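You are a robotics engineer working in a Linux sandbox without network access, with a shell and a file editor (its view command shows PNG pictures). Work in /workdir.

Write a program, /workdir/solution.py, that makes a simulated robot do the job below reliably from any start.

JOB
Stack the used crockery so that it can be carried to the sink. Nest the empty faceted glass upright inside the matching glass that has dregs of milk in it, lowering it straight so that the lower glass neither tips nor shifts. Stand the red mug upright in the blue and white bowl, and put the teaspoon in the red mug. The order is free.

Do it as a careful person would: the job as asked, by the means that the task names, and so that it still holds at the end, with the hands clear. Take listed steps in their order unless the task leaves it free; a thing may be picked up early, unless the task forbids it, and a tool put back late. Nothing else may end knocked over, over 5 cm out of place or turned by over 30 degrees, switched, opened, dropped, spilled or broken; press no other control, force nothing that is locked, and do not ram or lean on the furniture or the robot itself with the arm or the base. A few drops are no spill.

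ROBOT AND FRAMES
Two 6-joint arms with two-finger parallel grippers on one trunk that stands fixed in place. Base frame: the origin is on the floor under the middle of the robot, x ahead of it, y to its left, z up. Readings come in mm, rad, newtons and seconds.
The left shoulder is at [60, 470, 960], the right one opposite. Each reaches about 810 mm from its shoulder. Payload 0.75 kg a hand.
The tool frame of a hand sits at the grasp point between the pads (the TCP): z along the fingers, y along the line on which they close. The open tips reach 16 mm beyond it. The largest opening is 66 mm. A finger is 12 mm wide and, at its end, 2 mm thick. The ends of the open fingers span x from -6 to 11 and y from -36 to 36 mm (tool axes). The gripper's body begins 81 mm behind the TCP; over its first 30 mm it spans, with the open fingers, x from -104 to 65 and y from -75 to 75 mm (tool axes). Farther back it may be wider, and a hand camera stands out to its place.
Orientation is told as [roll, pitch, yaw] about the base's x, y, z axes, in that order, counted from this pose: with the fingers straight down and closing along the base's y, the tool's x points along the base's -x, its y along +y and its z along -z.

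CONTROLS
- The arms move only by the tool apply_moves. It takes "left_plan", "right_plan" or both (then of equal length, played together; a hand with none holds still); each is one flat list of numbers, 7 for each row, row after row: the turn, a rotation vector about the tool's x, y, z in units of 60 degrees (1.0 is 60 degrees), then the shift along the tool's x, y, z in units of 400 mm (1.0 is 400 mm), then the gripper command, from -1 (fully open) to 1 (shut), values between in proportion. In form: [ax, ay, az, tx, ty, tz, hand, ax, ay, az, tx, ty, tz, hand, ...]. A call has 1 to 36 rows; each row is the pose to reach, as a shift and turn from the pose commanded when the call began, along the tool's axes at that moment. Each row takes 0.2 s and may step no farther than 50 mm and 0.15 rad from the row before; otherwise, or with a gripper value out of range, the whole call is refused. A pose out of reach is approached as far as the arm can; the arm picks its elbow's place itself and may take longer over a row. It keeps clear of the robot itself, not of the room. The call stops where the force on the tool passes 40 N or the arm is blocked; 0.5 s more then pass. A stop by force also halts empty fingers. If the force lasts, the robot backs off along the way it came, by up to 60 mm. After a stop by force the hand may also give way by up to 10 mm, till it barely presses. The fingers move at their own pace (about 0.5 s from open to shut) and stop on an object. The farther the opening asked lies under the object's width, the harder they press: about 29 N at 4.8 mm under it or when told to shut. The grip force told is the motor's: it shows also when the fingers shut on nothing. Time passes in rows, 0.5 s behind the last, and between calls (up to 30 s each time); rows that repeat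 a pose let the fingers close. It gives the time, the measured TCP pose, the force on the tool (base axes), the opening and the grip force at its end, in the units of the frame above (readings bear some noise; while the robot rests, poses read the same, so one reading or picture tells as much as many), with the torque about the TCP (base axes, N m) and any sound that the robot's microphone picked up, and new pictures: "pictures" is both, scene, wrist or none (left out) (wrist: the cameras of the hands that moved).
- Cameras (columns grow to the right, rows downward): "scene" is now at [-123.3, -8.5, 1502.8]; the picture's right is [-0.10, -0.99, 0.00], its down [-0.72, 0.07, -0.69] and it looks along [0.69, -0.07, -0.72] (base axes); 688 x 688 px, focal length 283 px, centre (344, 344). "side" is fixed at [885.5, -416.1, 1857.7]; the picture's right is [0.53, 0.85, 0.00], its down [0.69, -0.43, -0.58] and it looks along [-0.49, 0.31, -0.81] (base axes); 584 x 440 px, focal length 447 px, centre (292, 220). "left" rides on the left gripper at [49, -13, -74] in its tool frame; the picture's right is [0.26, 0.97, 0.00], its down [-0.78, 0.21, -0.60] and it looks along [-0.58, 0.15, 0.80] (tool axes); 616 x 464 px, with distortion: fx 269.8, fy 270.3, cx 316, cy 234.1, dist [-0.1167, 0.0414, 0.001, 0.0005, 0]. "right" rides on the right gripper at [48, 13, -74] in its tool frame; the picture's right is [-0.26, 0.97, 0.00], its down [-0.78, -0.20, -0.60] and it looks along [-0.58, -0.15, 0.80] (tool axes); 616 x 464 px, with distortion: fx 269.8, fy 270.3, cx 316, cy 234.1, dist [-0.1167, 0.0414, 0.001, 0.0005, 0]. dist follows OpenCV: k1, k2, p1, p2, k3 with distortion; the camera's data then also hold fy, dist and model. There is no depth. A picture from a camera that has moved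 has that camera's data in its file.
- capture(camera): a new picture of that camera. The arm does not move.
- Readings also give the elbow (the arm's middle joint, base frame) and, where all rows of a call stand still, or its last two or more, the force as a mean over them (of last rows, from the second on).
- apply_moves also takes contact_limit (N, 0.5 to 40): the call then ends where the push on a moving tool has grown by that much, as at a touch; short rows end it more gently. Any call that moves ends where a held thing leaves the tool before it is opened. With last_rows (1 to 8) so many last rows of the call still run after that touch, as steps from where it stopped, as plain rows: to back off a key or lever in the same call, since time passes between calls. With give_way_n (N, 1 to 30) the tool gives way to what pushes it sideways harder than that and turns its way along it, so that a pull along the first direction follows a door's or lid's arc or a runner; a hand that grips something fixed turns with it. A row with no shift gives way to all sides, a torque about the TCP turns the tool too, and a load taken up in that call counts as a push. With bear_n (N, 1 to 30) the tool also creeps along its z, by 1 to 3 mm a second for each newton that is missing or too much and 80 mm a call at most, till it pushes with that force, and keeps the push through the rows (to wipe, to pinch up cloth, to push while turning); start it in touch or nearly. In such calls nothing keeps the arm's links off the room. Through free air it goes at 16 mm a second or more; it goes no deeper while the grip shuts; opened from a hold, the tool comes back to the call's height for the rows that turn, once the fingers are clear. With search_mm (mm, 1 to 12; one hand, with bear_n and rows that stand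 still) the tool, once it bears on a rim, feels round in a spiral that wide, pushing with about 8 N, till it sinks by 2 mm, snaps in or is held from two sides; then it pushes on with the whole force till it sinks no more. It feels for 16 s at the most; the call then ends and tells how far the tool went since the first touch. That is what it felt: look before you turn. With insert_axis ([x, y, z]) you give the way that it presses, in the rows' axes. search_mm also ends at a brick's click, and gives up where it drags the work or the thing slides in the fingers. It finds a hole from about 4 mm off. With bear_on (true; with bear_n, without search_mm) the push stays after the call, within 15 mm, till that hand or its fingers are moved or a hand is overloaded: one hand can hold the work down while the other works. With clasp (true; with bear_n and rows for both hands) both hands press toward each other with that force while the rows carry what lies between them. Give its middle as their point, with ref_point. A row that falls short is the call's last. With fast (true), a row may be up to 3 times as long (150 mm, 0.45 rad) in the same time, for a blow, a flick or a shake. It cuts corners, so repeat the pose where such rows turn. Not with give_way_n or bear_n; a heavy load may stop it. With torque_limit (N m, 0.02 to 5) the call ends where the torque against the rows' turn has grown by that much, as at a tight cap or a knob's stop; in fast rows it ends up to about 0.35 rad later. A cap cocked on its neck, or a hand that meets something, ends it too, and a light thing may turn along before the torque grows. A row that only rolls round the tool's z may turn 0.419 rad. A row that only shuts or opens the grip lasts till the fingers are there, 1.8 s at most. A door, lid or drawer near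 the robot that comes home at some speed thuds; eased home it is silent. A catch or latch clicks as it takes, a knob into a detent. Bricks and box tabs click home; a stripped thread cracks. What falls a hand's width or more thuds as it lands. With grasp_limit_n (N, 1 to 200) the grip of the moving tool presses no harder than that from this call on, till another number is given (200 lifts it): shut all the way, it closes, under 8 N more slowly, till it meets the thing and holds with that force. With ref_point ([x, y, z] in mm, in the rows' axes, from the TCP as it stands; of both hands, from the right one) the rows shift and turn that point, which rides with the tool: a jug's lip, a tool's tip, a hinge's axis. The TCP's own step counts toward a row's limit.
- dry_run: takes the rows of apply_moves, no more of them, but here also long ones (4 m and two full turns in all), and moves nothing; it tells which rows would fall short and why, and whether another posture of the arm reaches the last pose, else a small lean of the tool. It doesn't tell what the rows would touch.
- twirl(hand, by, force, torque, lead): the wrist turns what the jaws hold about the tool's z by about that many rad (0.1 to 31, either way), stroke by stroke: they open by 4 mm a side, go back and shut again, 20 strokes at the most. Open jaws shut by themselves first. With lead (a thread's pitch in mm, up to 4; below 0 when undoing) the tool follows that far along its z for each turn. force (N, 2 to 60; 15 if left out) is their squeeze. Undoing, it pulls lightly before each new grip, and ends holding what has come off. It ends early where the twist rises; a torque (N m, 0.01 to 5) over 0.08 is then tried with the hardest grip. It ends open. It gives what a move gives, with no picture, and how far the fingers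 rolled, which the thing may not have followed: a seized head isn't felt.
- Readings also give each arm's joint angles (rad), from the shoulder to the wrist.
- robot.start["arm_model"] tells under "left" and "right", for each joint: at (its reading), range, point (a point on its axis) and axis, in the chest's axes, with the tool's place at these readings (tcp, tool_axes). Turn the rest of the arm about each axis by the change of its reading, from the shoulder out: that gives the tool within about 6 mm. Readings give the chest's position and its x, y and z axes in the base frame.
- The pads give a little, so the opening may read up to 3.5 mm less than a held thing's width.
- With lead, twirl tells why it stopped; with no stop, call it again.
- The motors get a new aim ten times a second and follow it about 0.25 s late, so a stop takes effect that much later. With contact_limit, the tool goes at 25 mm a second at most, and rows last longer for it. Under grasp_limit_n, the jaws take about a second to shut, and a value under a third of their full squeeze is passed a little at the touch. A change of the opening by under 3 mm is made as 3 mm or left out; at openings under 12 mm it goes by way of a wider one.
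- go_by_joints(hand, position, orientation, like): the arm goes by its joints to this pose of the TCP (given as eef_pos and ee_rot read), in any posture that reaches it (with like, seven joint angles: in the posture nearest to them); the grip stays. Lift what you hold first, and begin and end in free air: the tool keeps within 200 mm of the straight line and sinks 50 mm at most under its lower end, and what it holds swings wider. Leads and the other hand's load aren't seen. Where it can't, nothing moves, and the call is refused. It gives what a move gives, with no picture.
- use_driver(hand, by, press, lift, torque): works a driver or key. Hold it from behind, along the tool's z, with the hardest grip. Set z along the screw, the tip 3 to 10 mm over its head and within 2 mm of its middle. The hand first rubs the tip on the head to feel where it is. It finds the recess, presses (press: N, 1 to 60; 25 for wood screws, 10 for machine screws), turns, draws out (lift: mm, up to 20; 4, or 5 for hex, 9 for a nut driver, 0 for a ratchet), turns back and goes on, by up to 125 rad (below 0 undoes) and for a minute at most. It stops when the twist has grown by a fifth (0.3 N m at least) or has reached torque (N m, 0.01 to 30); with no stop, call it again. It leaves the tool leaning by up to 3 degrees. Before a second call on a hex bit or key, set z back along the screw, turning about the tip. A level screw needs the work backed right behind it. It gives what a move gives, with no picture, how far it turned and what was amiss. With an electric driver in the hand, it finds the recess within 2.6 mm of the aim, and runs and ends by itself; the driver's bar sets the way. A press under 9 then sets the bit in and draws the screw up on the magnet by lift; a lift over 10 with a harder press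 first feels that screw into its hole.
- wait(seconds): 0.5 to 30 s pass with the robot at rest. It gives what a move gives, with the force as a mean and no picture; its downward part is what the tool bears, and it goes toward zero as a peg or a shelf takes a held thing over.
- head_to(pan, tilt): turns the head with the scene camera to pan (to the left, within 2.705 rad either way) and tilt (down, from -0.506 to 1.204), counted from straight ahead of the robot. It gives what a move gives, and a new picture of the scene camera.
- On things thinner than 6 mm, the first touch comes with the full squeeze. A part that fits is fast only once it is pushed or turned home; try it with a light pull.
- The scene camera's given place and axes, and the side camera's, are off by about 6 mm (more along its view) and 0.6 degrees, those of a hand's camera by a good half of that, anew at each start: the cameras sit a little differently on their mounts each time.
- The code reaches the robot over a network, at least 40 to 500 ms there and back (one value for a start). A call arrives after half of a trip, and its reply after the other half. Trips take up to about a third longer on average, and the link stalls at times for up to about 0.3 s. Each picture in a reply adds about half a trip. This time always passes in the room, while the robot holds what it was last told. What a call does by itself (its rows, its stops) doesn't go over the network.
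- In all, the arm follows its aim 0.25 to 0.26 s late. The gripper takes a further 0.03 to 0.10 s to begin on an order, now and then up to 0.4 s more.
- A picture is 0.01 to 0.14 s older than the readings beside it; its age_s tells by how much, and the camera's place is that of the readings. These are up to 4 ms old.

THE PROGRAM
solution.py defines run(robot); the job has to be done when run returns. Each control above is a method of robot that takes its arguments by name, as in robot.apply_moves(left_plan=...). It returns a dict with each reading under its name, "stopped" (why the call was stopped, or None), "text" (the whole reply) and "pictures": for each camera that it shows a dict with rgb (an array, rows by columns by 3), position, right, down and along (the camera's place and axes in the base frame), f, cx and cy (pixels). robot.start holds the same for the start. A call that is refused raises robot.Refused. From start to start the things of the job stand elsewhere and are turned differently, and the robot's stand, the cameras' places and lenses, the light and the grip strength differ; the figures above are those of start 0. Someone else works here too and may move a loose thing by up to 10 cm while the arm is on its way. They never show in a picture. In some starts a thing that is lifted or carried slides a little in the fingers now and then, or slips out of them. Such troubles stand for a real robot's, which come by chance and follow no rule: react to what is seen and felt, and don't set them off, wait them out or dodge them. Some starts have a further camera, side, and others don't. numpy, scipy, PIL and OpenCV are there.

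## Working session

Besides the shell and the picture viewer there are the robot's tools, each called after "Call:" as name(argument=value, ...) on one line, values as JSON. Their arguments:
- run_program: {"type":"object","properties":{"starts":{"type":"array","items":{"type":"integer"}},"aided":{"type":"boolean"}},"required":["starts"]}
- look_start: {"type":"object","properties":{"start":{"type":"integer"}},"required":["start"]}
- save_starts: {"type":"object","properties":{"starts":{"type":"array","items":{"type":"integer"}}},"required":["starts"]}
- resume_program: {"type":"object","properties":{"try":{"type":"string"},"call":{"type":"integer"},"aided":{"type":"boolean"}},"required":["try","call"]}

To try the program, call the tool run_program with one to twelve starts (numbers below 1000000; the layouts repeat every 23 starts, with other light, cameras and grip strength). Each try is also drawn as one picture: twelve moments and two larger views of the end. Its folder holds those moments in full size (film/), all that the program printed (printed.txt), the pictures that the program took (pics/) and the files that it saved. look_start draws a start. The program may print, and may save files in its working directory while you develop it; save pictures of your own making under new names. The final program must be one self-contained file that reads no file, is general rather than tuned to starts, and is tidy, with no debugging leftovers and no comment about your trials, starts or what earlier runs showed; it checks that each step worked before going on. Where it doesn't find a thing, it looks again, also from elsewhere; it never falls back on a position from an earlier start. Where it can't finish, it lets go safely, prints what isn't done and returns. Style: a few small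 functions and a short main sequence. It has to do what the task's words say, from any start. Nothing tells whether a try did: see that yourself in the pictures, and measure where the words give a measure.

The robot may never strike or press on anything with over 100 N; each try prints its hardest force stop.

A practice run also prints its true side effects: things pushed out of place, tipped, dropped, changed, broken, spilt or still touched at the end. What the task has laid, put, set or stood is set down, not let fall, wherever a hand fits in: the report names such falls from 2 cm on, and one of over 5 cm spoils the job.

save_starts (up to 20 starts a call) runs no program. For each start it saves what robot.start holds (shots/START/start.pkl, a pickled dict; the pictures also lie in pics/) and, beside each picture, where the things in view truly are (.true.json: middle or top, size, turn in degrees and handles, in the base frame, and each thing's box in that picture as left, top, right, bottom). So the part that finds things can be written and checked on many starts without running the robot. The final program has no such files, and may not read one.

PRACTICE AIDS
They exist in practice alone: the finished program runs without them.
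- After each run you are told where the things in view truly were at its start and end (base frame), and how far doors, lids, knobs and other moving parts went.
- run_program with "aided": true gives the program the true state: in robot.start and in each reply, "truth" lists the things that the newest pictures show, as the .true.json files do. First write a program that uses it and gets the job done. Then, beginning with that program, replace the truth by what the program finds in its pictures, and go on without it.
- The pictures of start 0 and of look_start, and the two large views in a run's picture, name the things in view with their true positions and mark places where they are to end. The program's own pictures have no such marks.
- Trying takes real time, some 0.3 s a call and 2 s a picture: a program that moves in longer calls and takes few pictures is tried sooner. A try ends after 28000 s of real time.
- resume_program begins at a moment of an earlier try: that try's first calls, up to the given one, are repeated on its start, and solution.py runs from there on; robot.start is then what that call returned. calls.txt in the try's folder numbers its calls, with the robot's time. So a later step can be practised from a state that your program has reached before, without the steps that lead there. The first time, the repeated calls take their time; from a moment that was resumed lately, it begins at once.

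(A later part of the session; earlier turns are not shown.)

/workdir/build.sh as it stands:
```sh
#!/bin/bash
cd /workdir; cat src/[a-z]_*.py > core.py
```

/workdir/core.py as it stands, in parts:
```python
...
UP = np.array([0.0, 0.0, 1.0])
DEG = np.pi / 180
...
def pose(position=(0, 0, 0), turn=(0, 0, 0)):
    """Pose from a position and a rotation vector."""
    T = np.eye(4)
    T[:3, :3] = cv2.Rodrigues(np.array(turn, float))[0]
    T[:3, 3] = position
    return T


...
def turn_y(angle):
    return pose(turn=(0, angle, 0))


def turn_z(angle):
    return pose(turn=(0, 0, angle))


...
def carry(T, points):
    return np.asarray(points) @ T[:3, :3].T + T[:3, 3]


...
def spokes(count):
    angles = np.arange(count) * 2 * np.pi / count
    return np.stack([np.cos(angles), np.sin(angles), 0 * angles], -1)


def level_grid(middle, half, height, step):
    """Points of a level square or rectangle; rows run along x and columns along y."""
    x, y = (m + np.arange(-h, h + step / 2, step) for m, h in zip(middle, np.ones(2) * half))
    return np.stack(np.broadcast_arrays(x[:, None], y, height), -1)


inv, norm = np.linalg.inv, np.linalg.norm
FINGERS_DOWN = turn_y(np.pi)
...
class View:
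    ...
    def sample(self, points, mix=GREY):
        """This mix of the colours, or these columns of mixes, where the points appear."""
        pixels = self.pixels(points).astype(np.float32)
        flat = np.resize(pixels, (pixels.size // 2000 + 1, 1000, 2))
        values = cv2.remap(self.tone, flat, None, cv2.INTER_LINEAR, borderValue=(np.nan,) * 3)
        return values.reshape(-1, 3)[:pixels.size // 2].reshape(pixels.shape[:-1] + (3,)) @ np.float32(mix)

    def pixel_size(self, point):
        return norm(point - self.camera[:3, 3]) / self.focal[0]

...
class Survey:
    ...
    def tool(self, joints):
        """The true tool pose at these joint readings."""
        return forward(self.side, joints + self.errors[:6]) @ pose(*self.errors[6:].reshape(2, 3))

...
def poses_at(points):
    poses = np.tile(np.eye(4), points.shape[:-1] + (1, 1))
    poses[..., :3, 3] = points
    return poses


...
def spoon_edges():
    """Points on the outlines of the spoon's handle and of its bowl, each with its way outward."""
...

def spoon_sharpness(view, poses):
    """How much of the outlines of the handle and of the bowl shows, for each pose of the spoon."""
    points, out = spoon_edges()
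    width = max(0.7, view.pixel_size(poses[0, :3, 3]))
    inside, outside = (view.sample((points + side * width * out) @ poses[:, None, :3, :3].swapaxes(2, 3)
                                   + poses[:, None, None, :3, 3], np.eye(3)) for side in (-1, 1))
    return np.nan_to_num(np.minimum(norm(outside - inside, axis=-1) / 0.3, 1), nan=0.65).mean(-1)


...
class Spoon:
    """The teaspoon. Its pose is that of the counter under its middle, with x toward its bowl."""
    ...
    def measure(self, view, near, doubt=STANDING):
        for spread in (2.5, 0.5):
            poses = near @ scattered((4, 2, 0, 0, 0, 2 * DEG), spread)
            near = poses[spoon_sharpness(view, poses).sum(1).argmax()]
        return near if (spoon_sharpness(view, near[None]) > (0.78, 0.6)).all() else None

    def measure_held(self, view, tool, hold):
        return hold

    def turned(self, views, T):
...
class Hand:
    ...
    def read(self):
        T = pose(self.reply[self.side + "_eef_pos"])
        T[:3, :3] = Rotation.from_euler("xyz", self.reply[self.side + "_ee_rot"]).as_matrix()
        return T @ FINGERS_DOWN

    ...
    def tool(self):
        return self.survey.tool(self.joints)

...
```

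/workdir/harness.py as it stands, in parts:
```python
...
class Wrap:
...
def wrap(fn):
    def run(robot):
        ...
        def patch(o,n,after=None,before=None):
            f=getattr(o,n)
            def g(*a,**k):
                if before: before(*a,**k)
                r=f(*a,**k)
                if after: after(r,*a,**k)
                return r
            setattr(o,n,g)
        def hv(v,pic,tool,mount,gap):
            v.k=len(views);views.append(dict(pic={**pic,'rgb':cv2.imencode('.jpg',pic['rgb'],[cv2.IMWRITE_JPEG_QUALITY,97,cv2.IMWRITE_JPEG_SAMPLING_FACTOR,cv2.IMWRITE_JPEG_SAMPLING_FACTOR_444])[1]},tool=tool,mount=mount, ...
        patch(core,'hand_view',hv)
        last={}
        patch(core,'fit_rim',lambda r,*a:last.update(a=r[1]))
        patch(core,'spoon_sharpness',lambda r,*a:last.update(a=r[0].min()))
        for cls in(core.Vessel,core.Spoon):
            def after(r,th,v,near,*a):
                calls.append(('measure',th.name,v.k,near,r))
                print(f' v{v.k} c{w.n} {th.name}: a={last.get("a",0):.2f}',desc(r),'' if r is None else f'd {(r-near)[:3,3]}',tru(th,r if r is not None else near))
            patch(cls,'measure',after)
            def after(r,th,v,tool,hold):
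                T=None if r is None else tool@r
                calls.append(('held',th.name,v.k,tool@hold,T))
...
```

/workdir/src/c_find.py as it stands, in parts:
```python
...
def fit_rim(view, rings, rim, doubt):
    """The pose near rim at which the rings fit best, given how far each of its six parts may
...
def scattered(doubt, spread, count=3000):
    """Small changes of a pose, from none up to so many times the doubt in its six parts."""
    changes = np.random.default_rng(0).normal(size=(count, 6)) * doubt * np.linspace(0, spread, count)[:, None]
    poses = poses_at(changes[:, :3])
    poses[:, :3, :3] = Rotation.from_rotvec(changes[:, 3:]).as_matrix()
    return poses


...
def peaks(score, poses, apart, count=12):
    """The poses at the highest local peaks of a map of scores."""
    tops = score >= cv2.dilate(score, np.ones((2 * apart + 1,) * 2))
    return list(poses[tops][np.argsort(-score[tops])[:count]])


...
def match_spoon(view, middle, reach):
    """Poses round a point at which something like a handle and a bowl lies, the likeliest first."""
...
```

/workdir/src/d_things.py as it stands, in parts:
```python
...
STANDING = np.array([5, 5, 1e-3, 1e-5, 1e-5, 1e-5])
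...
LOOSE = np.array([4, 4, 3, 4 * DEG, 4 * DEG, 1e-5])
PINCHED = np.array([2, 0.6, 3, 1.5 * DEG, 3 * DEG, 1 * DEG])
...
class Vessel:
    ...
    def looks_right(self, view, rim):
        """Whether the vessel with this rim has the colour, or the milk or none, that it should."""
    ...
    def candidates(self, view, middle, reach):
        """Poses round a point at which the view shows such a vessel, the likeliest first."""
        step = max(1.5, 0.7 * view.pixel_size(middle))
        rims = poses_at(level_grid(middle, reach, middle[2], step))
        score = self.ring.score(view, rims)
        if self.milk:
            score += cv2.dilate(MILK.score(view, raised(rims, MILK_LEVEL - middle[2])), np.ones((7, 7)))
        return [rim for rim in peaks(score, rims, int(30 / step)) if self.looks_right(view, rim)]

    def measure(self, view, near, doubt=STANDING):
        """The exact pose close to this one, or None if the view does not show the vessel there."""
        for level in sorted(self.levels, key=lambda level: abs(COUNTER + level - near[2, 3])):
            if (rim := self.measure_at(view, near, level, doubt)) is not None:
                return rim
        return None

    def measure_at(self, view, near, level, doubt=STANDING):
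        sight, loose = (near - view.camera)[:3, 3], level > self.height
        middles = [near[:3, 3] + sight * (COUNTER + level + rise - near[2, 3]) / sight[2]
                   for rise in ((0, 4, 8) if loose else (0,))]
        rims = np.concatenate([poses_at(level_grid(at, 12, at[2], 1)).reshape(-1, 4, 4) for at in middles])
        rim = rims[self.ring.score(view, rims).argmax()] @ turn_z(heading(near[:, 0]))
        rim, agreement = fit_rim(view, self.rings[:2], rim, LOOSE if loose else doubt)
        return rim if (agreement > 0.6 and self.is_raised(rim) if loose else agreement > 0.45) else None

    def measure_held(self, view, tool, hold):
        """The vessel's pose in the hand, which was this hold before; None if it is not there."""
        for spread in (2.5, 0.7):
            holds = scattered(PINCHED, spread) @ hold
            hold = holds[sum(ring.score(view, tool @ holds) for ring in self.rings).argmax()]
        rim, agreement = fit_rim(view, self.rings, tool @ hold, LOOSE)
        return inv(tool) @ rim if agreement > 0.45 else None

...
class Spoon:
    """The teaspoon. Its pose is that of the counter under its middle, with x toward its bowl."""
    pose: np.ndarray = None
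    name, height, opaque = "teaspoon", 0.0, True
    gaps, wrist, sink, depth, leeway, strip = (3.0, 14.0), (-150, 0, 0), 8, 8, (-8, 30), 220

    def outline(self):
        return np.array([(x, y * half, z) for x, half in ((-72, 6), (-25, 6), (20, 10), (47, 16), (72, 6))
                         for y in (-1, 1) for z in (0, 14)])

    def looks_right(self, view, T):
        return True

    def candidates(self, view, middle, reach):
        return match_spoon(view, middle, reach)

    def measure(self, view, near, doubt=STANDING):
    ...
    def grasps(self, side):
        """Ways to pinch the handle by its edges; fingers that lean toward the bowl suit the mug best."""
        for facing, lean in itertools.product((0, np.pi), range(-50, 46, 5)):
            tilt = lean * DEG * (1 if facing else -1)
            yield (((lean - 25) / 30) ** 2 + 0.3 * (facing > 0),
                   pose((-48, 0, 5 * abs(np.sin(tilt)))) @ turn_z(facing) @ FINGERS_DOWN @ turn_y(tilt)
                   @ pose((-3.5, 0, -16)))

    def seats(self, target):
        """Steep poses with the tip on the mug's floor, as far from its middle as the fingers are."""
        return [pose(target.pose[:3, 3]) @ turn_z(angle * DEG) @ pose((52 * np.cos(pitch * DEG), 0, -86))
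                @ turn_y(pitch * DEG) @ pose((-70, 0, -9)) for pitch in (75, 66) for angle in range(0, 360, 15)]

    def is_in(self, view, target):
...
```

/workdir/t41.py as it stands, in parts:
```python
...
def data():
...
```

View /workdir/v/a.png

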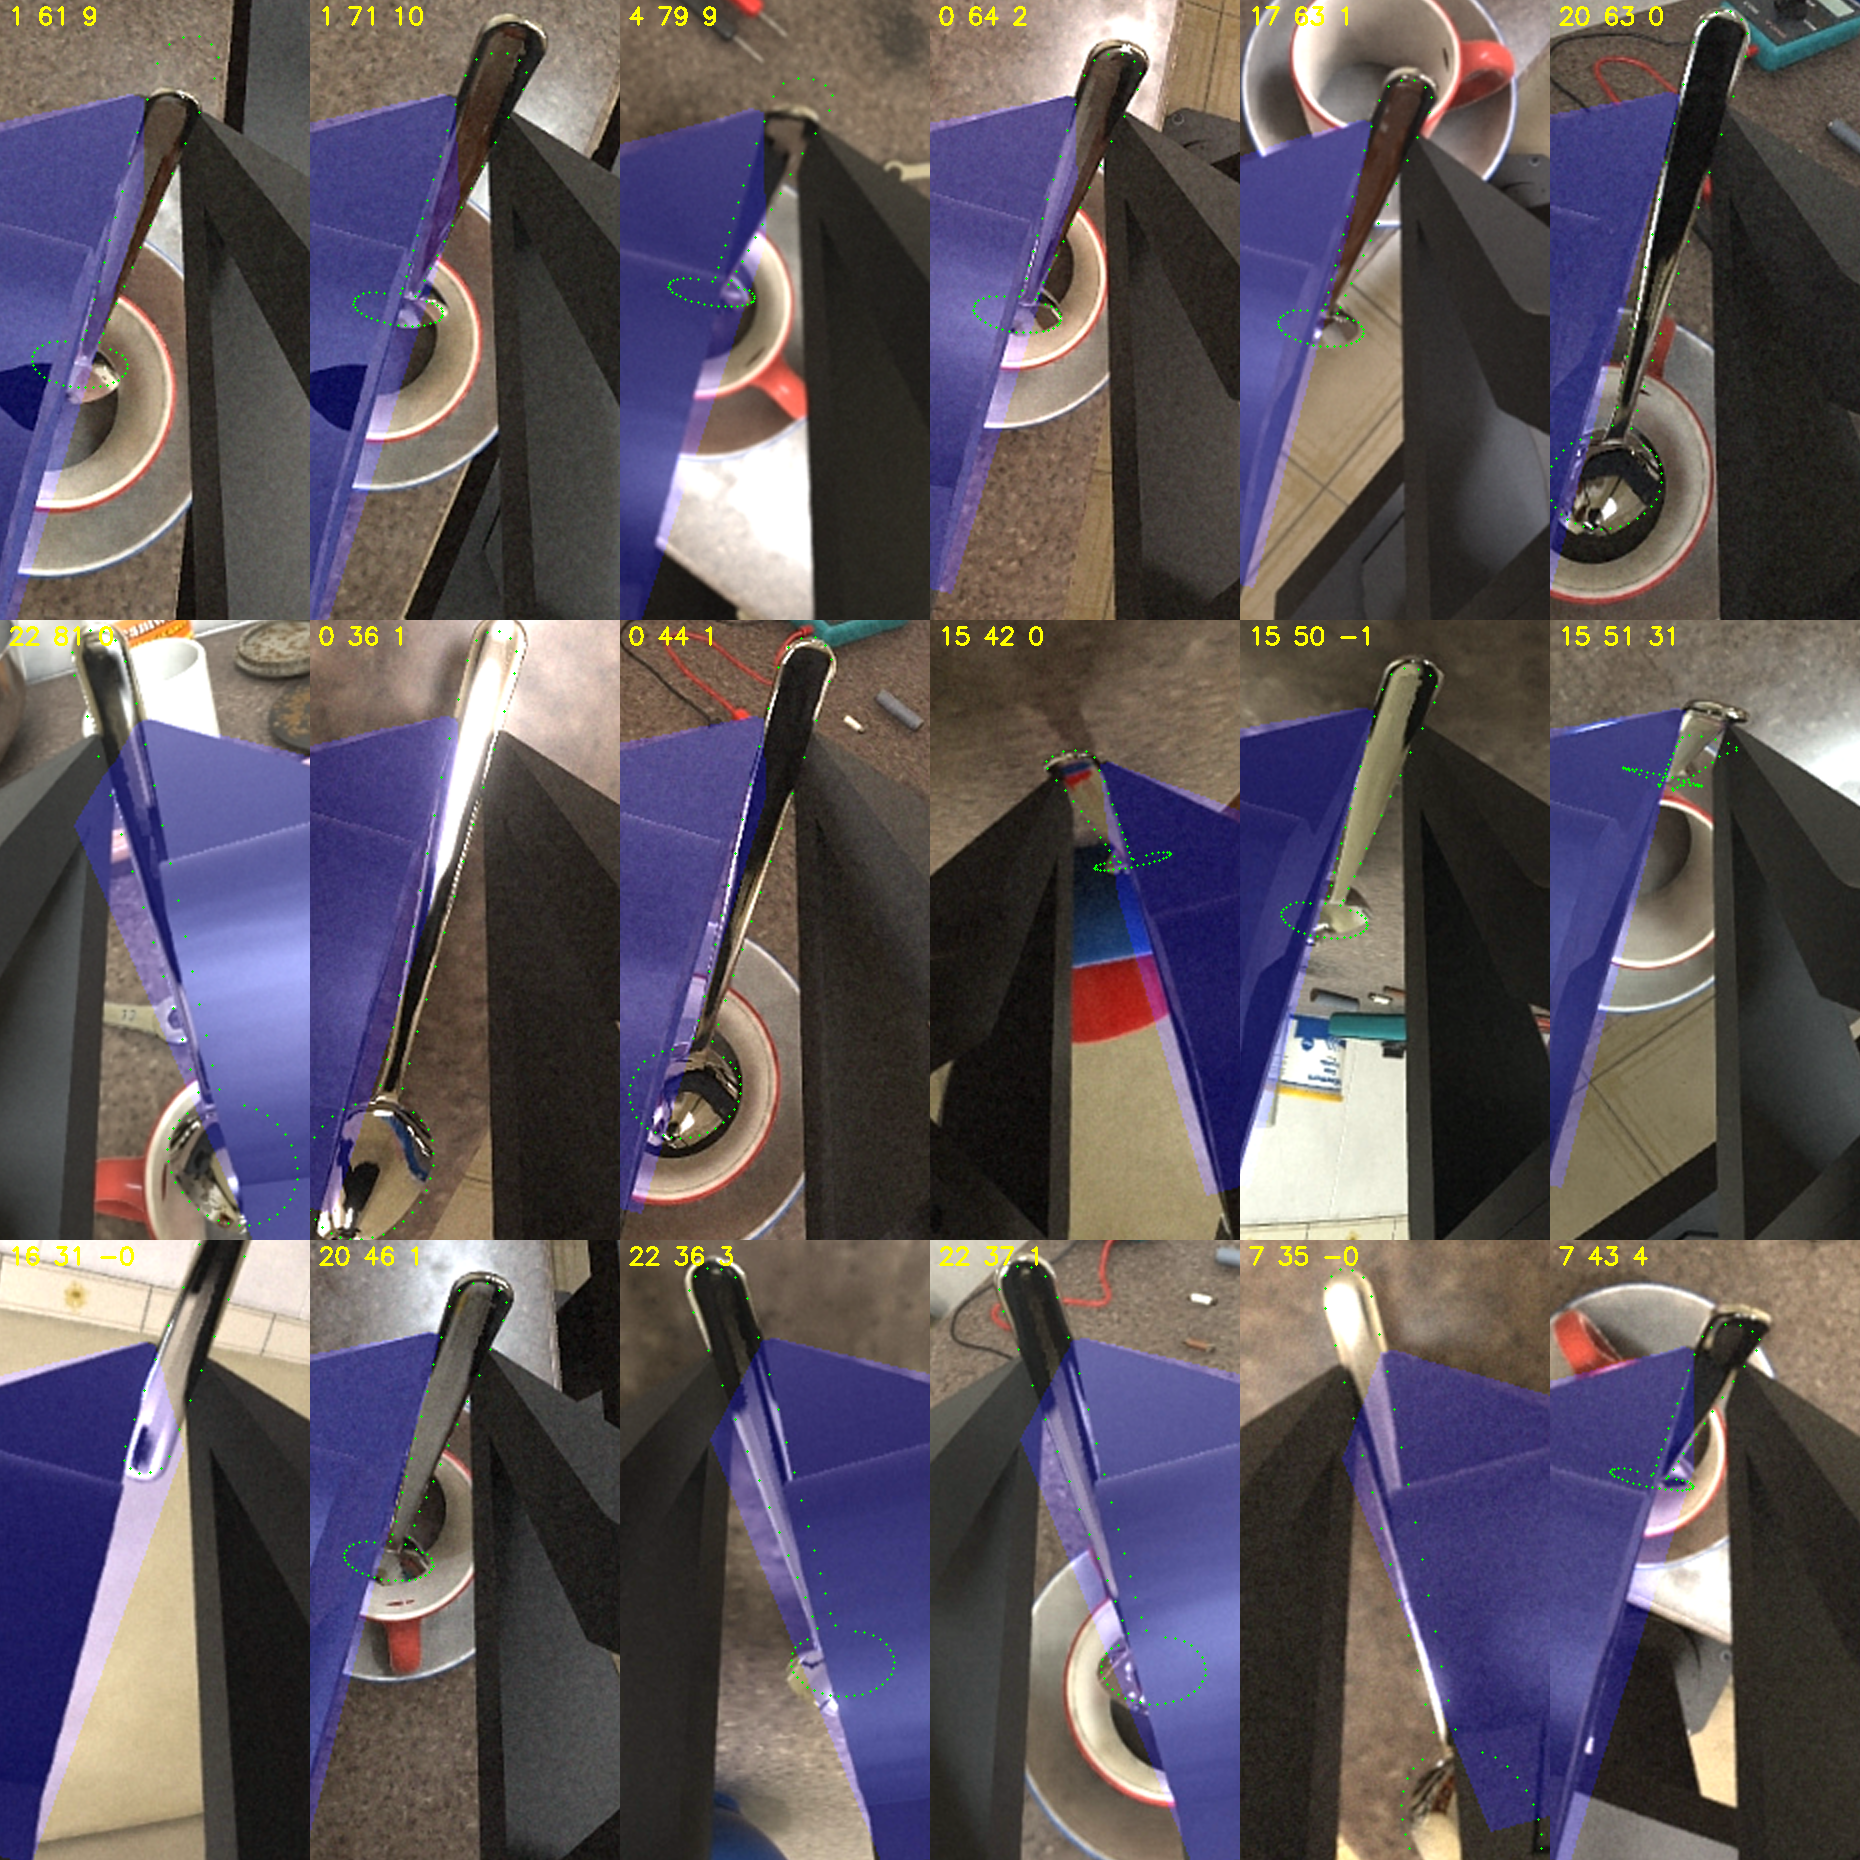

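```bash
cd /workdir; cat > t43.py <<'E'
from t41 import *
a=np.linspace(-1.5,1.5,11);out=np.stack([-np.cos(a),np.sin(a),0*a],-1)
pts=np.array((-64.8,0,3))+4.3*out
side=np.array([(x,s*4.3,3) for x in (-62,-59) for s in (1,-1)]);so=np.array([(0,s,0) for x in (0,1) for s in (1,-1)])
pts=np.r_[pts,side];out=np.r_[out,so]
def score(v,P):
    S=[v.sample((pts+o*out)@P[:,:3,:3].swapaxes(1,2)+P[:,None,:3,3],np.eye(3)) for o in (-.8,-.3,.7)]
    c=np.maximum(norm(S[0]-S[2],axis=-1),norm(S[1]-S[2],axis=-1))
    return np.nan_to_num(np.minimum(c/.6,1),nan=.4).mean(-1)
ss=np.arange(-8,18,.5)
print(' '*40,*[f'{t:2.0f}' for t in ss[::2]])
for run,k,v,h,true in data():
    P=np.array([[h@pose((s,dy,0)) for dy in np.arange(-1.5,1.6,.25)] for s in ss])
    sc=score(v,v.tool@P.reshape(-1,4,4)).reshape(len(ss),-1).max(1)
    print(f'{run:12s} {k} lean {np.arcsin(h[2,0])/DEG:4.0f} true {true:3.0f} {ss[sc.argmax()]:5.1f}|',*[f'{min(s*100,99):2.0f}' for s in sc.reshape(-1,2).max(1)])
E
python3 t43.py
```

```text
                                         -8 -7 -6 -5 -4 -3 -2 -1  0  1  2  3  4  5  6  7  8  9 10 11 12 13 14 15 16 17
010_start1   58 lean   10 true   3  10.0| 39 38 35 33 36 29 28 29 34 36 31 34 30 31 33 41 42 57 61 54 52 48 42 40 40 40
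010_start1   59 lean   10 true   3  10.0| 41 40 42 32 33 32 29 27 32 39 29 34 32 34 33 43 43 56 60 56 52 48 42 41 40 40
010_start1   60 lean   10 true   5  10.5| 36 34 40 34 32 35 34 34 32 40 38 39 43 39 34 40 40 48 59 56 52 48 48 41 40 40
010_start1   61 lean   10 true   9  -3.5| 59 60 59 59 66 56 53 47 45 44 42 34 35 33 31 34 39 46 60 56 52 47 41 40 40 40
010_start1   68 lean   20 true   4  -3.5| 43 53 58 82 99 99 99 97 93 80 76 76 67 67 69 62 56 47 43 41 38 40 40 40 40 40
010_start1   69 lean   20 true   4  -3.5| 49 50 59 84 99 99 99 97 92 78 76 76 67 67 68 63 56 48 43 41 38 40 40 40 40 40
010_start1   70 lean   20 true   4  -2.5| 63 65 77 82 97 99 99 99 99 81 77 74 67 68 67 61 59 51 44 43 40 40 40 40 40 40
010_start1   71 lean   20 true  10  -3.5| 51 56 65 87 99 99 99 95 93 75 76 76 71 70 72 64 59 50 46 44 40 41 42 41 40 40
010_start4   76 lean   25 true   5   9.5| 35 36 28 25 25 26 26 28 29 31 32 33 31 34 37 38 47 55 52 52 52 48 43 41 42 41
010_start4   77 lean   25 true   6   9.0| 36 31 26 28 29 26 26 30 33 34 34 33 34 36 38 38 43 53 52 52 52 48 47 43 42 41
010_start4   78 lean   25 true   7   0.0| 44 37 25 22 25 33 42 58 59 40 34 35 34 40 43 47 56 55 50 52 52 48 38 40 40 40
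010_start4   79 lean   25 true   9   9.0| 27 26 27 27 27 29 24 24 27 29 32 31 28 32 33 37 53 56 52 52 52 48 42 40 40 40
010_start4   86 lean   25 true   0   6.0| 29 31 24 30 35 40 38 36 40 40 39 44 52 82 84 71 63 56 52 46 43 41 38 39 40 40
010_start4   87 lean   25 true   0   6.0| 28 33 27 33 39 40 40 39 42 40 40 43 54 81 84 71 60 56 51 46 43 41 39 39 40 40
010_start4   88 lean   25 true   4   6.0| 51 41 33 26 33 40 50 66 64 46 44 42 56 72 73 69 69 61 52 40 39 40 39 39 40 40
010_start4   89 lean   25 true   3   7.5| 33 28 27 26 30 27 29 30 35 34 36 40 49 71 72 76 69 57 46 39 38 40 39 38 40 40
011_start0   55 lean   40 true  -0  -2.5| 45 50 57 64 75 88 86 88 77 80 74 65 60 51 43 40 40 40 39 39 39 39 40 41 41 40
011_start0   62 lean   25 true   1  -2.5| 37 45 48 49 65 99 99 99 92 86 82 71 68 66 59 54 45 39 37 38 38 40 40 40 40 40
011_start0   63 lean   25 true   1  -2.5| 53 52 54 65 77 99 98 99 86 83 76 65 71 63 58 49 46 40 43 40 40 40 40 40 40 40
011_start0   64 lean   25 true   2  -2.5| 64 59 52 52 73 99 99 99 91 84 86 68 70 67 61 58 53 41 41 40 41 40 40 40 40 40
011_start17  55 lean   30 true   2  -1.5| 32 36 44 42 50 71 95 95 88 82 86 80 68 69 64 58 52 43 37 38 39 40 40 40 40 40
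011_start17  62 lean   25 true   5  -2.0| 39 41 43 48 62 95 99 96 90 86 79 69 67 66 58 49 44 38 38 37 37 38 38 38 38 38
011_start17  63 lean   25 true   1  -1.5| 64 68 75 73 87 99 99 99 88 82 82 64 63 64 56 48 43 38 39 41 42 43 42 39 38 38
011_start17  64 lean   25 true   1  -1.0| 34 37 43 51 77 93 99 99 91 84 77 73 68 68 55 47 39 39 40 40 38 39 38 39 38 39
011_start20  61 lean   -5 true   2  -0.5| 32 37 44 48 52 62 74 99 99 99 99 87 82 81 68 69 71 68 57 49 49 48 46 43 47 45
011_start20  62 lean   -5 true  -1  -1.0| 55 76 91 85 78 79 95 99 99 99 94 81 79 77 72 67 71 65 61 53 47 45 45 42 45 45
011_start20  63 lean   -5 true   0  -0.5| 34 52 78 77 89 80 91 99 99 99 93 78 80 80 75 73 72 65 66 59 50 47 47 42 46 42
011_start20  64 lean   -5 true   0  -0.5| 36 55 64 88 87 82 83 99 99 99 92 77 78 79 72 68 69 63 61 50 47 46 43 42 42 44
011_start20  65 lean   -5 true  -1  -0.5| 71 91 83 80 85 90 91 99 99 99 90 76 76 81 77 71 73 67 58 53 49 44 47 45 44 43
011_start20  66 lean   -5 true  -0   0.5| 24 30 37 47 55 63 66 90 99 99 95 81 76 78 72 69 75 65 62 53 43 44 44 46 41 41
011_start22  73 lean  -25 true   1   1.5| 20 18 23 28 29 34 45 61 86 90 81 76 72 64 63 63 55 55 55 51 47 41 40 40 40 40
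011_start22  80 lean  -15 true   1  -1.5| 29 35 44 55 68 80 99 99 93 98 98 98 90 82 80 73 71 75 73 72 58 46 44 40 40 40
011_start22  81 lean  -15 true   0   0.5| 29 36 37 38 45 55 84 94 97 94 96 97 86 83 76 69 69 79 74 70 62 48 43 40 40 40
011_start22  82 lean  -15 true  -0   0.5| 48 49 48 50 61 78 95 94 99 99 93 97 89 89 80 77 76 82 79 72 61 50 50 40 40 40
011_start22  83 lean  -15 true  -0   1.5| 58 52 45 54 60 76 94 94 98 99 93 98 90 89 81 76 76 82 78 72 59 51 50 40 40 40
011_start22  84 lean  -15 true  -0   1.5| 54 55 59 65 68 71 83 92 99 99 97 99 92 92 82 77 76 81 79 76 66 46 46 40 40 40
012_start0   36 lean  -20 true   1  -3.0| 35 33 39 52 89 96 95 84 88 89 81 80 84 87 85 81 65 65 64 53 50 40 37 40 40 40
012_start0   43 lean   -5 true   0   1.0| 34 33 35 39 42 44 58 79 99 99 99 83 82 73 73 72 69 64 60 54 46 45 42 42 40 41
012_start0   44 lean   -5 true   1  -0.5| 68 69 76 80 83 88 94 99 99 99 99 83 78 75 71 68 70 63 60 54 42 41 43 42 40 40
012_start15  42 lean   45 true   0   0.0| 47 50 46 43 43 46 55 73 79 70 67 62 47 51 52 48 45 47 51 51 50 51 46 46 48 48
012_start15  50 lean   30 true  -1  -2.0| 41 44 52 76 99 99 99 91 83 84 66 65 66 58 50 46 41 39 37 38 41 38 38 38 38 38
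012_start15  51 lean   30 true  31   7.0| 27 30 29 28 25 28 34 26 30 34 27 32 42 47 59 63 60 52 52 48 42 39 40 41 40 40
012_start16  30 lean   -5 true   1  -8.0| 40 40 40 40 40 40 40 40 40 40 40 40 40 40 40 40 40 40 40 40 40 40 40 40 40 40
012_start16  31 lean   -5 true  -0  -8.0| 40 40 40 40 40 40 40 40 40 40 40 40 40 40 40 40 40 40 40 40 40 40 40 40 40 40
012_start20  38 lean   25 true  -1  -1.5| 33 41 42 43 55 71 96 88 87 91 84 77 66 60 56 49 45 43 42 44 42 42 39 38 38 38
012_start20  45 lean   25 true   2  -1.5| 36 47 48 51 59 86 99 99 99 88 89 79 71 67 66 59 52 46 39 36 37 37 37 38 37 37
012_start20  46 lean   25 true   1  -2.0| 39 40 45 52 71 99 99 99 99 90 89 84 72 71 71 63 56 48 41 39 40 37 39 42 37 38
012_start22  36 lean    5 true   3  -1.5| 35 41 43 45 59 81 99 99 99 93 77 70 71 64 64 61 59 55 49 44 42 43 40 40 40 40
012_start22  37 lean    5 true   1  -1.0| 29 33 37 43 55 88 99 99 99 91 73 68 72 64 62 62 56 52 43 40 42 41 40 40 40 40
012_start7   35 lean  -25 true  -0   3.0| 25 25 33 37 42 46 52 73 86 89 93 94 82 69 66 64 58 59 60 55 50 44 41 41 40 40
012_start7   42 lean   40 true   0  -3.0| 51 50 57 71 92 96 95 90 85 81 71 68 70 55 52 49 45 43 45 42 42 41 42 40 40 40
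012_start7   43 lean   40 true   4  -2.0| 49 59 66 93 95 99 99 92 85 79 77 72 68 59 53 49 47 42 43 41 40 43 41 42 41 41
```

```bash
cd /workdir; python3 - <<'E'
p='src/c_find.py';s=open(p).read()
s=s.replace('''def spoon_sharpness(view, poses):
    """How much of the outlines of the handle and of the bowl shows, for each pose of the spoon."""
    points, out = spoon_edges()
    width = max(0.7, view.pixel_size(poses[0, :3, 3]))
    inside, outside = (view.sample((points + side * width * out) @ poses[:, None, :3, :3].swapaxes(2, 3)
                                   + poses[:, None, None, :3, 3], np.eye(3)) for side in (-1, 1))
    return np.nan_to_num(np.minimum(norm(outside - inside, axis=-1) / 0.3, 1), nan=0.65).mean(-1)
''','''def sharpness(view, poses, edges, clear, unseen):
    """How much of each of these outlines shows as a change of colour, for each pose of their thing."""
    points, out = edges
    width = max(0.7, view.pixel_size(poses[0, :3, 3]))
    inside, outside = (view.sample((points + side * width * out) @ poses[:, None, :3, :3].swapaxes(2, 3)
                                   + poses[:, None, None, :3, 3], np.eye(3)) for side in (-1, 1))
    return np.nan_to_num(np.minimum(norm(outside - inside, axis=-1) / clear, 1), nan=unseen).mean(-1)
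''')
open(p,'w').write(s)
p='src/d_things.py';s=open(p).read()
s=s.replace('''            near = poses[spoon_sharpness(view, poses).sum(1).argmax()]
        return near if (spoon_sharpness(view, near[None]) > (0.78, 0.6)).all() else None

    def measure_held(self, view, tool, hold):
        return hold
''','''            scores = sharpness(view, poses, spoon_edges(), 0.3, 0.65)
            near, score = max(zip(poses, scores), key=lambda pair: pair[1].sum())
        return near if (score > (0.78, 0.6)).all() else None

    def measure_held(self, view, tool, hold):
        """The hold as the handle's end shows it; None if the spoon has slid or swung away from this one."""
        out = spokes(24)[None, 6:19]
        holds = hold @ poses_at(level_grid((-1, 0), (3, 1.5), 0, 0.25)).reshape(-1, 4, 4)
        scores = sharpness(view, tool @ holds, ((-66, 0, 3) + 4.3 * out, out), 0.6, 0.4)
        return holds[scores.argmax()] if scores.max() > 0.65 else None
''')
open(p,'w').write(s)
s=open('harness.py').read()
s=s.replace("patch(core,'spoon_sharpness',lambda r,*a:last.update(a=r[0].min()))","patch(core,'sharpness',lambda r,*a:last.update(a=r[r.sum(1).argmax()].min()))")
open('harness.py','w').write(s)
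E
./build.sh; cat > t43.py <<'E'
from t41 import *
import core
S=core.sharpness;last={}
def f(*a): last['r']=S(*a);return last['r']
core.sharpness=f
prev=None
for run,k,v,h,true in data():
    r=Spoon().measure_held(v,v.tool,h);a=last['r'].max()
    outs=[]
    for d in (-4,-6,-8,-10):
        Spoon().measure_held(v,v.tool,h@pose((d,0,0)));outs.append(last['r'].max())
    print(f'{run:12s} {k} lean {np.arcsin(h[2,0])/DEG:4.0f} true {true:3.0f} a {a:.2f}',None if r is None else (inv(h)@r)[:2,3],np.array(outs)*100)
E
python3 t43.py
```

```text
010_start1   58 lean   10 true   3 a 0.31 None [34.7 34.7 34.7 35.6]
010_start1   59 lean   10 true   3 a 0.35 None [40.5 40.5 40.5 35.7]
010_start1   60 lean   10 true   5 a 0.34 None [41.  41.  41.  36.6]
010_start1   61 lean   10 true   9 a 0.58 None [60.6 63.5 63.5 63.6]
010_start1   68 lean   20 true   4 a 1.00 [-0.7  1.5] [98.6 44.6 28.5 39.3]
010_start1   69 lean   20 true   4 a 1.00 [-2.   0.2] [100.   44.5  29.5  34.4]
010_start1   70 lean   20 true   4 a 1.00 [-1.   0.5] [92.3 65.2 56.3 56.5]
010_start1   71 lean   20 true  10 a 1.00 [-2.   0.5] [100.   46.2  34.5  35.6]
010_start4   76 lean   25 true   5 a 0.23 None [37.5 37.5 37.5 29.8]
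010_start4   77 lean   25 true   6 a 0.26 None [38.1 38.1 38.1 32.1]
010_start4   78 lean   25 true   7 a 0.61 None [66.7 67.5 77.1 77.1]
010_start4   79 lean   25 true   9 a 0.28 None [29.  29.  30.2 30.2]
010_start4   86 lean   25 true   0 a 0.33 None [27.3 27.3 27.3 26.7]
010_start4   87 lean   25 true   0 a 0.33 None [30.9 27.  27.  25.7]
010_start4   88 lean   25 true   4 a 0.60 None [66.2 67.1 75.7 75.7]
010_start4   89 lean   25 true   3 a 0.27 None [34.1 34.1 34.1 28.8]
011_start0   55 lean   40 true  -0 a 0.92 [-1.8  0.5] [86.5 40.9 33.3 33.3]
011_start0   62 lean   25 true   1 a 1.00 [-0.7 -1. ] [58.7 29.6 27.8 27.8]
011_start0   63 lean   25 true   1 a 1.00 [-0.2 -0.2] [73.7 84.2 84.2 84.2]
011_start0   64 lean   25 true   2 a 1.00 [-0.5  0. ] [80.6 55.4 53.3 52.9]
011_start17  55 lean   30 true   2 a 0.95 [1.2 0.3] [37.2 22.7 22.3 22.3]
011_start17  62 lean   25 true   5 a 0.98 [-0.8 -1.2] [57.2 27.8 25.9 24.8]
011_start17  63 lean   25 true   1 a 1.00 [-0.3  0.2] [89.5 63.  58.7 67.1]
011_start17  64 lean   25 true   1 a 1.00 [0.2 0.2] [72.2 24.6 20.2 19.9]
011_start20  61 lean   -5 true   2 a 1.00 [1.5 0.3] [37.8 31.5 21.8 18.5]
011_start20  62 lean   -5 true  -1 a 1.00 [0.3 0.2] [87.  87.  48.8 17.7]
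011_start20  63 lean   -5 true   0 a 1.00 [ 1.  -0.8] [72.6 72.6 28.8 17.9]
011_start20  64 lean   -5 true   0 a 1.00 [ 1.8 -0.8] [82.8 63.9 22.5 15.8]
011_start20  65 lean   -5 true  -1 a 1.00 [ 1.  -0.5] [88.5 88.5 79.8 28.6]
011_start20  66 lean   -5 true  -0 a 1.00 [ 1.8 -0.5] [43.1 19.7 14.3 14.3]
011_start22  73 lean  -25 true   1 a 0.81 [2.  0.5] [13.8 13.9 15.2 16.5]
011_start22  80 lean  -15 true   1 a 1.00 [-0.5  0.5] [64.  25.8 17.2 18.7]
011_start22  81 lean  -15 true   0 a 0.93 [1.2 0.2] [29.5 16.6 16.6 16.1]
011_start22  82 lean  -15 true  -0 a 0.95 [0.5 1.5] [57.6 85.7 85.7 85.7]
011_start22  83 lean  -15 true  -0 a 0.98 [-0.2  1.2] [74.7 81.5 81.5 81.5]
011_start22  84 lean  -15 true  -0 a 0.99 [1.2 1.2] [69.9 69.9 69.9 69.9]
012_start0   36 lean  -20 true   1 a 0.88 [-2.2  0.7] [88.2 26.4 14.3 16.2]
012_start0   43 lean   -5 true   0 a 1.00 [ 2.  -0.8] [27.7 27.7 32.1 32.1]
012_start0   44 lean   -5 true   1 a 1.00 [1.  0.5] [78.3 91.8 91.8 91.8]
012_start15  42 lean   45 true   0 a 0.91 [1.5 0.2] [40.3 37.1 33.8 38.7]
012_start15  50 lean   30 true  -1 a 0.99 [-2.2 -1. ] [98.8 44.6 21.1 20. ]
012_start15  51 lean   30 true  31 a 0.28 None [28.3 31.5 31.5 33.9]
012_start16  30 lean   -5 true   1 a 0.40 None [40. 40. 40. 40.]
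012_start16  31 lean   -5 true  -0 a 0.40 None [40. 40. 40. 40.]
012_start20  38 lean   25 true  -1 a 0.95 [ 1.  -0.2] [40.5 26.2 26.2 28.5]
012_start20  45 lean   25 true   2 a 1.00 [ 0.  -0.5] [46.3 33.3 27.  27. ]
012_start20  46 lean   25 true   1 a 1.00 [-0.5 -0.2] [67.3 43.3 45.3 49.7]
012_start22  36 lean    5 true   3 a 1.00 [ 0.8 -0.5] [46.5 33.9 33.9 33.9]
012_start22  37 lean    5 true   1 a 1.00 [0.  0.5] [48.5 16.6 14.1 13.3]
012_start7   35 lean  -25 true  -0 a 0.83 [2.  0.2] [24.9 20.9 20.9 20.8]
012_start7   42 lean   40 true   0 a 0.98 [0.5 0. ] [92.  47.8 31.8 28.8]
012_start7   43 lean   40 true   4 a 1.00 [-0.2 -0.2] [87.4 64.4 38.4 28.3]
```

```bash
cd /workdir; python3 - <<'E'
p='src/d_things.py';s=open(p).read()
s=s.replace("level_grid((-1, 0), (3, 1.5), 0, 0.25)","level_grid((-0.5, 0), (3.5, 1.5), 0, 0.25)").replace("scores.max() > 0.65","scores.max() > 0.7")
s=s.replace('''        return [rim for rim in peaks(score, rims, int(30 / step)) if self.looks_right(view, rim)]
''','''        return [rim for _, rim in sorted(peaks(score, rims, int(30 / step)),
                                         key=lambda peak: -peak[0] - 0.35 * self.looks_right(view, peak[1]))]
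''')
s=s.replace('''        rim, agreement = fit_rim(view, self.rings[:2], rim, LOOSE if loose else doubt)
''','''        if loose and self.opaque:
            rim = self.best_of(view, rim @ scattered(LOOSE * (0.3, 0.3, 1, 1, 1, 1), 2))
        rim, agreement = fit_rim(view, self.rings[:2], rim, LOOSE if loose else doubt)
''')
s=s.replace('''            holds = scattered(PINCHED, spread) @ hold
            hold = holds[sum(ring.score(view, tool @ holds) for ring in self.rings).argmax()]
''','''            hold = inv(tool) @ self.best_of(view, tool @ scattered(PINCHED, spread) @ hold)
''')
s=s.replace('''    def measure(self, view, near, doubt=STANDING):
        """The exact''','''    def best_of(self, view, rims):
        return rims[sum(ring.score(view, rims) for ring in self.rings).argmax()]

    def measure(self, view, near, doubt=STANDING):
        """The exact''')
s=s.replace('''        return match_spoon(view, middle, reach)
''','''        return [T for _, T in match_spoon(view, middle, reach)]
''')
s=s.replace('''        for facing, lean in itertools.product((0, np.pi), range(-50, 46, 5)):
            tilt = lean * DEG * (1 if facing else -1)
            yield (((lean - 25) / 30) ** 2 + 0.3 * (facing > 0),
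                   pose((-48, 0, 5 * abs(np.sin(tilt)))) @ turn_z(facing) @ FINGERS_DOWN @ turn_y(tilt)
                   @ pose((-3.5, 0, -16)))
''','''        for lean in range(-50, 41, 5):
            yield (((lean - 25) / 30) ** 2, pose((-48, 0, 5 * abs(np.sin(lean * DEG)))) @ FINGERS_DOWN
                   @ turn_y(-lean * DEG) @ pose((-3.5, 0, -16)))
''')
s=s.replace('''        """Steep poses with the tip on the mug's floor, as far from its middle as the fingers are."""
        return [pose(target.pose[:3, 3]) @ turn_z(angle * DEG) @ pose((52 * np.cos(pitch * DEG), 0, -86))
                @ turn_y(pitch * DEG) @ pose((-70, 0, -9)) for pitch in (75, 66) for angle in range(0, 360, 15)]
''','''        """Poses with the tip on the mug's floor, so steep that the fingers are over its mouth too."""
        return [pose(carry(target.pose, -UP * 45)) @ turn_z(angle * DEG) @ pose((16, 0, -44))
                @ turn_y(pitch * DEG) @ pose((-70, 0, -9)) for pitch in (80, 74) for angle in range(0, 360, 15)]
''')
s=s.replace("(-150, 0, 0), 8, 8, (-8, 30), 220","(-150, 0, 0), 8, 7, (-8, 18), 220")
open(p,'w').write(s)
p='src/c_find.py';s=open(p).read()
s=s.replace('''    """The poses at the highest local peaks of a map of scores."""
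    tops = score >= cv2.dilate(score, np.ones((2 * apart + 1,) * 2))
    return list(poses[tops][np.argsort(-score[tops])[:count]])
''','''    """The highest local peaks of a map of scores, each with its pose."""
    tops = score >= cv2.dilate(score, np.ones((2 * apart + 1,) * 2))
    return sorted(zip(score[tops], poses[tops]), key=lambda peak: -peak[0])[:count]
''')
open(p,'w').write(s)
E
./build.sh; cat t13.py t14.py t36.py
```

```text
from harness import *
from core import *
from t12 import truth
import time,core
K=dict(bowl=Vessel("bowl", (BOWL_RIM,), (68,), tint=BLUE),mug=Vessel("red mug", (MUG_RIM,), (95, 109), tint=RED, handle=True),milk=Vessel("glass with milk", (GLASS_RIM,), (90,), milk=True),glass=Vessel("empty glass", (GLASS_RIM, GLASS_FLOOR), (90, 117)),spoon=Spoon())
_p=core.peaks;S=[]
def pk(score,poses,apart,count=12):
    tops = score >= cv2.dilate(score, np.ones((2 * apart + 1,) * 2));S[:]=np.sort(score[tops])[::-1][:3];return _p(score,poses,apart,count)
core.peaks=pk
for s in range(int(sys.argv[1]),int(sys.argv[2])):
    d=pickle.load(open(f'shots/{s}/start.pkl','rb'));v=View(d['pictures']['scene']);T=truth(s);t0=time.time()
    edge=find_edge(v);out=[]
    for n,k in K.items():
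        if n=='spoon':
            for o in K.values():
                if o is not k and o.pose is not None: v.hide(carry(o.pose,o.outline()*1.2))
        c=k.candidates(v,np.array([edge+160,0,920+k.height]),(150,600))[:3];k.pose=c[0] if c else None
        rank=[i for i,r in enumerate(c) if norm(r[:2,3]-centre(T[n])[:2])<45]
        out.append(f'{n} {rank[:1]}')
    print(s,edge,' | '.join(out),np.round(S),[(int(r[0,3]-edge),int(r[1,3])) for r in c],round(time.time()-t0,1))
from harness import *
from core import *
from t12 import truth
import time
class R: pass
def things():
    return dict(bowl=Vessel('bowl',(BOWL_RIM,),(68,),tint=BLUE),mug=Vessel('mug',(MUG_RIM,),(95,109),tint=RED,handle=True),milk=Vessel('m',(GLASS_RIM,GLASS_LEDGE),(90,),milk=True),glass=Vessel('g',(GLASS_RIM,GLASS_LEDGE,GLASS_FLOOR),(90,117)),spoon=Spoon())
def setup(s):
    r=R();r.start=pickle.load(open(f'shots/{s}/start.pkl','rb'));T=truth(s)
    K=things();k=Kitchen.__new__(Kitchen);k.things=list(K.values());k.edge=find_edge(View(r.start['pictures']['scene']));k.hands=[Hand(r,x,k.edge) for x in('left','right')]
    for n,t in K.items():
        c=centre(T[n]);c[2]=920+t.height;t.pose=pose(c)@turn_z(T[n]['yaw']*DEG if n in('mug','spoon') else 0)
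    return k,K
if __name__=='__main__':
  for s in (map(int,sys.argv[1:]) if sys.argv[1:] else range(23)):
    k,K=setup(s);t0=time.time();out=[]
    for a,b in(('glass','milk'),('mug','bowl'),('spoon','mug')):
        th=K[a];oth=k.others(th)
        for n in range(4):
            try: h,g,stop=plan(k,th,K[b])
            except Trouble as e: out.append(f'{a} NONE');th.pose=th.seats(K[b])[0];break
            G=th.pose@g;gc,goal=best_goal(h,th,inv(g),stop or th.seats(K[b]),oth);E=goal@g
            out.append(f'{a} {h.side[0]} t{np.arcsin(G[2,0])/DEG:.0f} e{h.survey.joints(G)[2]:.1f}>{h.survey.joints(raised(E,hover_height(th,goal,oth)))[2]:.1f} c{pose_cost(h,G,oth):.1f}>{gc:.1f}'+(f' RELAY{goal[:2,3].round()}' if stop else ''));th.pose=goal
            if not stop: break
    print(s,int(k.edge),' | '.join(out),round(time.time()-t0,1))
from harness import *
from core import *
import core,re,t14
A={}
f0=core.fit_rim
def fr(*a):
    r=f0(*a);A['a']=r[1];A['T']=r[0];return r
core.fit_rim=fr
K=t14.things();N={'empty glass':'glass','glass with milk':'milk','red mug':'mug','bowl':'bowl'}
for run in ('011_start20','011_start0','011_start17','011_start22'):
    L=load(run);txt=open(f'runs/{run}/printed.txt').read()
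    P={}
    for c in L.calls:
        if c[0]=='measure' and c[4] is not None: P[c[1],c[2]]=c[4]
    for m in re.finditer(r'IS_IN v(\d+) (empty glass) (\w+)',txt):
        k=int(m[1]);v=L[k];K['milk'].pose=[T for (n,j),T in P.items() if n=='glass with milk' and j<=k][-1]
        r=K['glass'].is_in(v,K['milk']);print(run,k,'was',m[3],'now',r,round(A['a'],2),desc(A['T']))
    for c in L.calls:
        if c[0]=='measure' and 'glass' in c[1] and L.raw[c[2]]['gap']>60:
            v=L[c[2]];th=K[N[c[1]]];near=c[3]
            r=th.measure_at(v,near,90);a=A['a'];r2=th.measure_at(v,near,90,CLOSE_BY);a2=A['a'];z=A['T'][2,3]
            th.measure_at(v,pose((40,30,0))@near,90);a3=A['a']
            print('   ',c[2],c[1],f'{a:.2f} close {a2:.2f} z {z-1010:.1f} | 50mm off {a3:.2f}')
```

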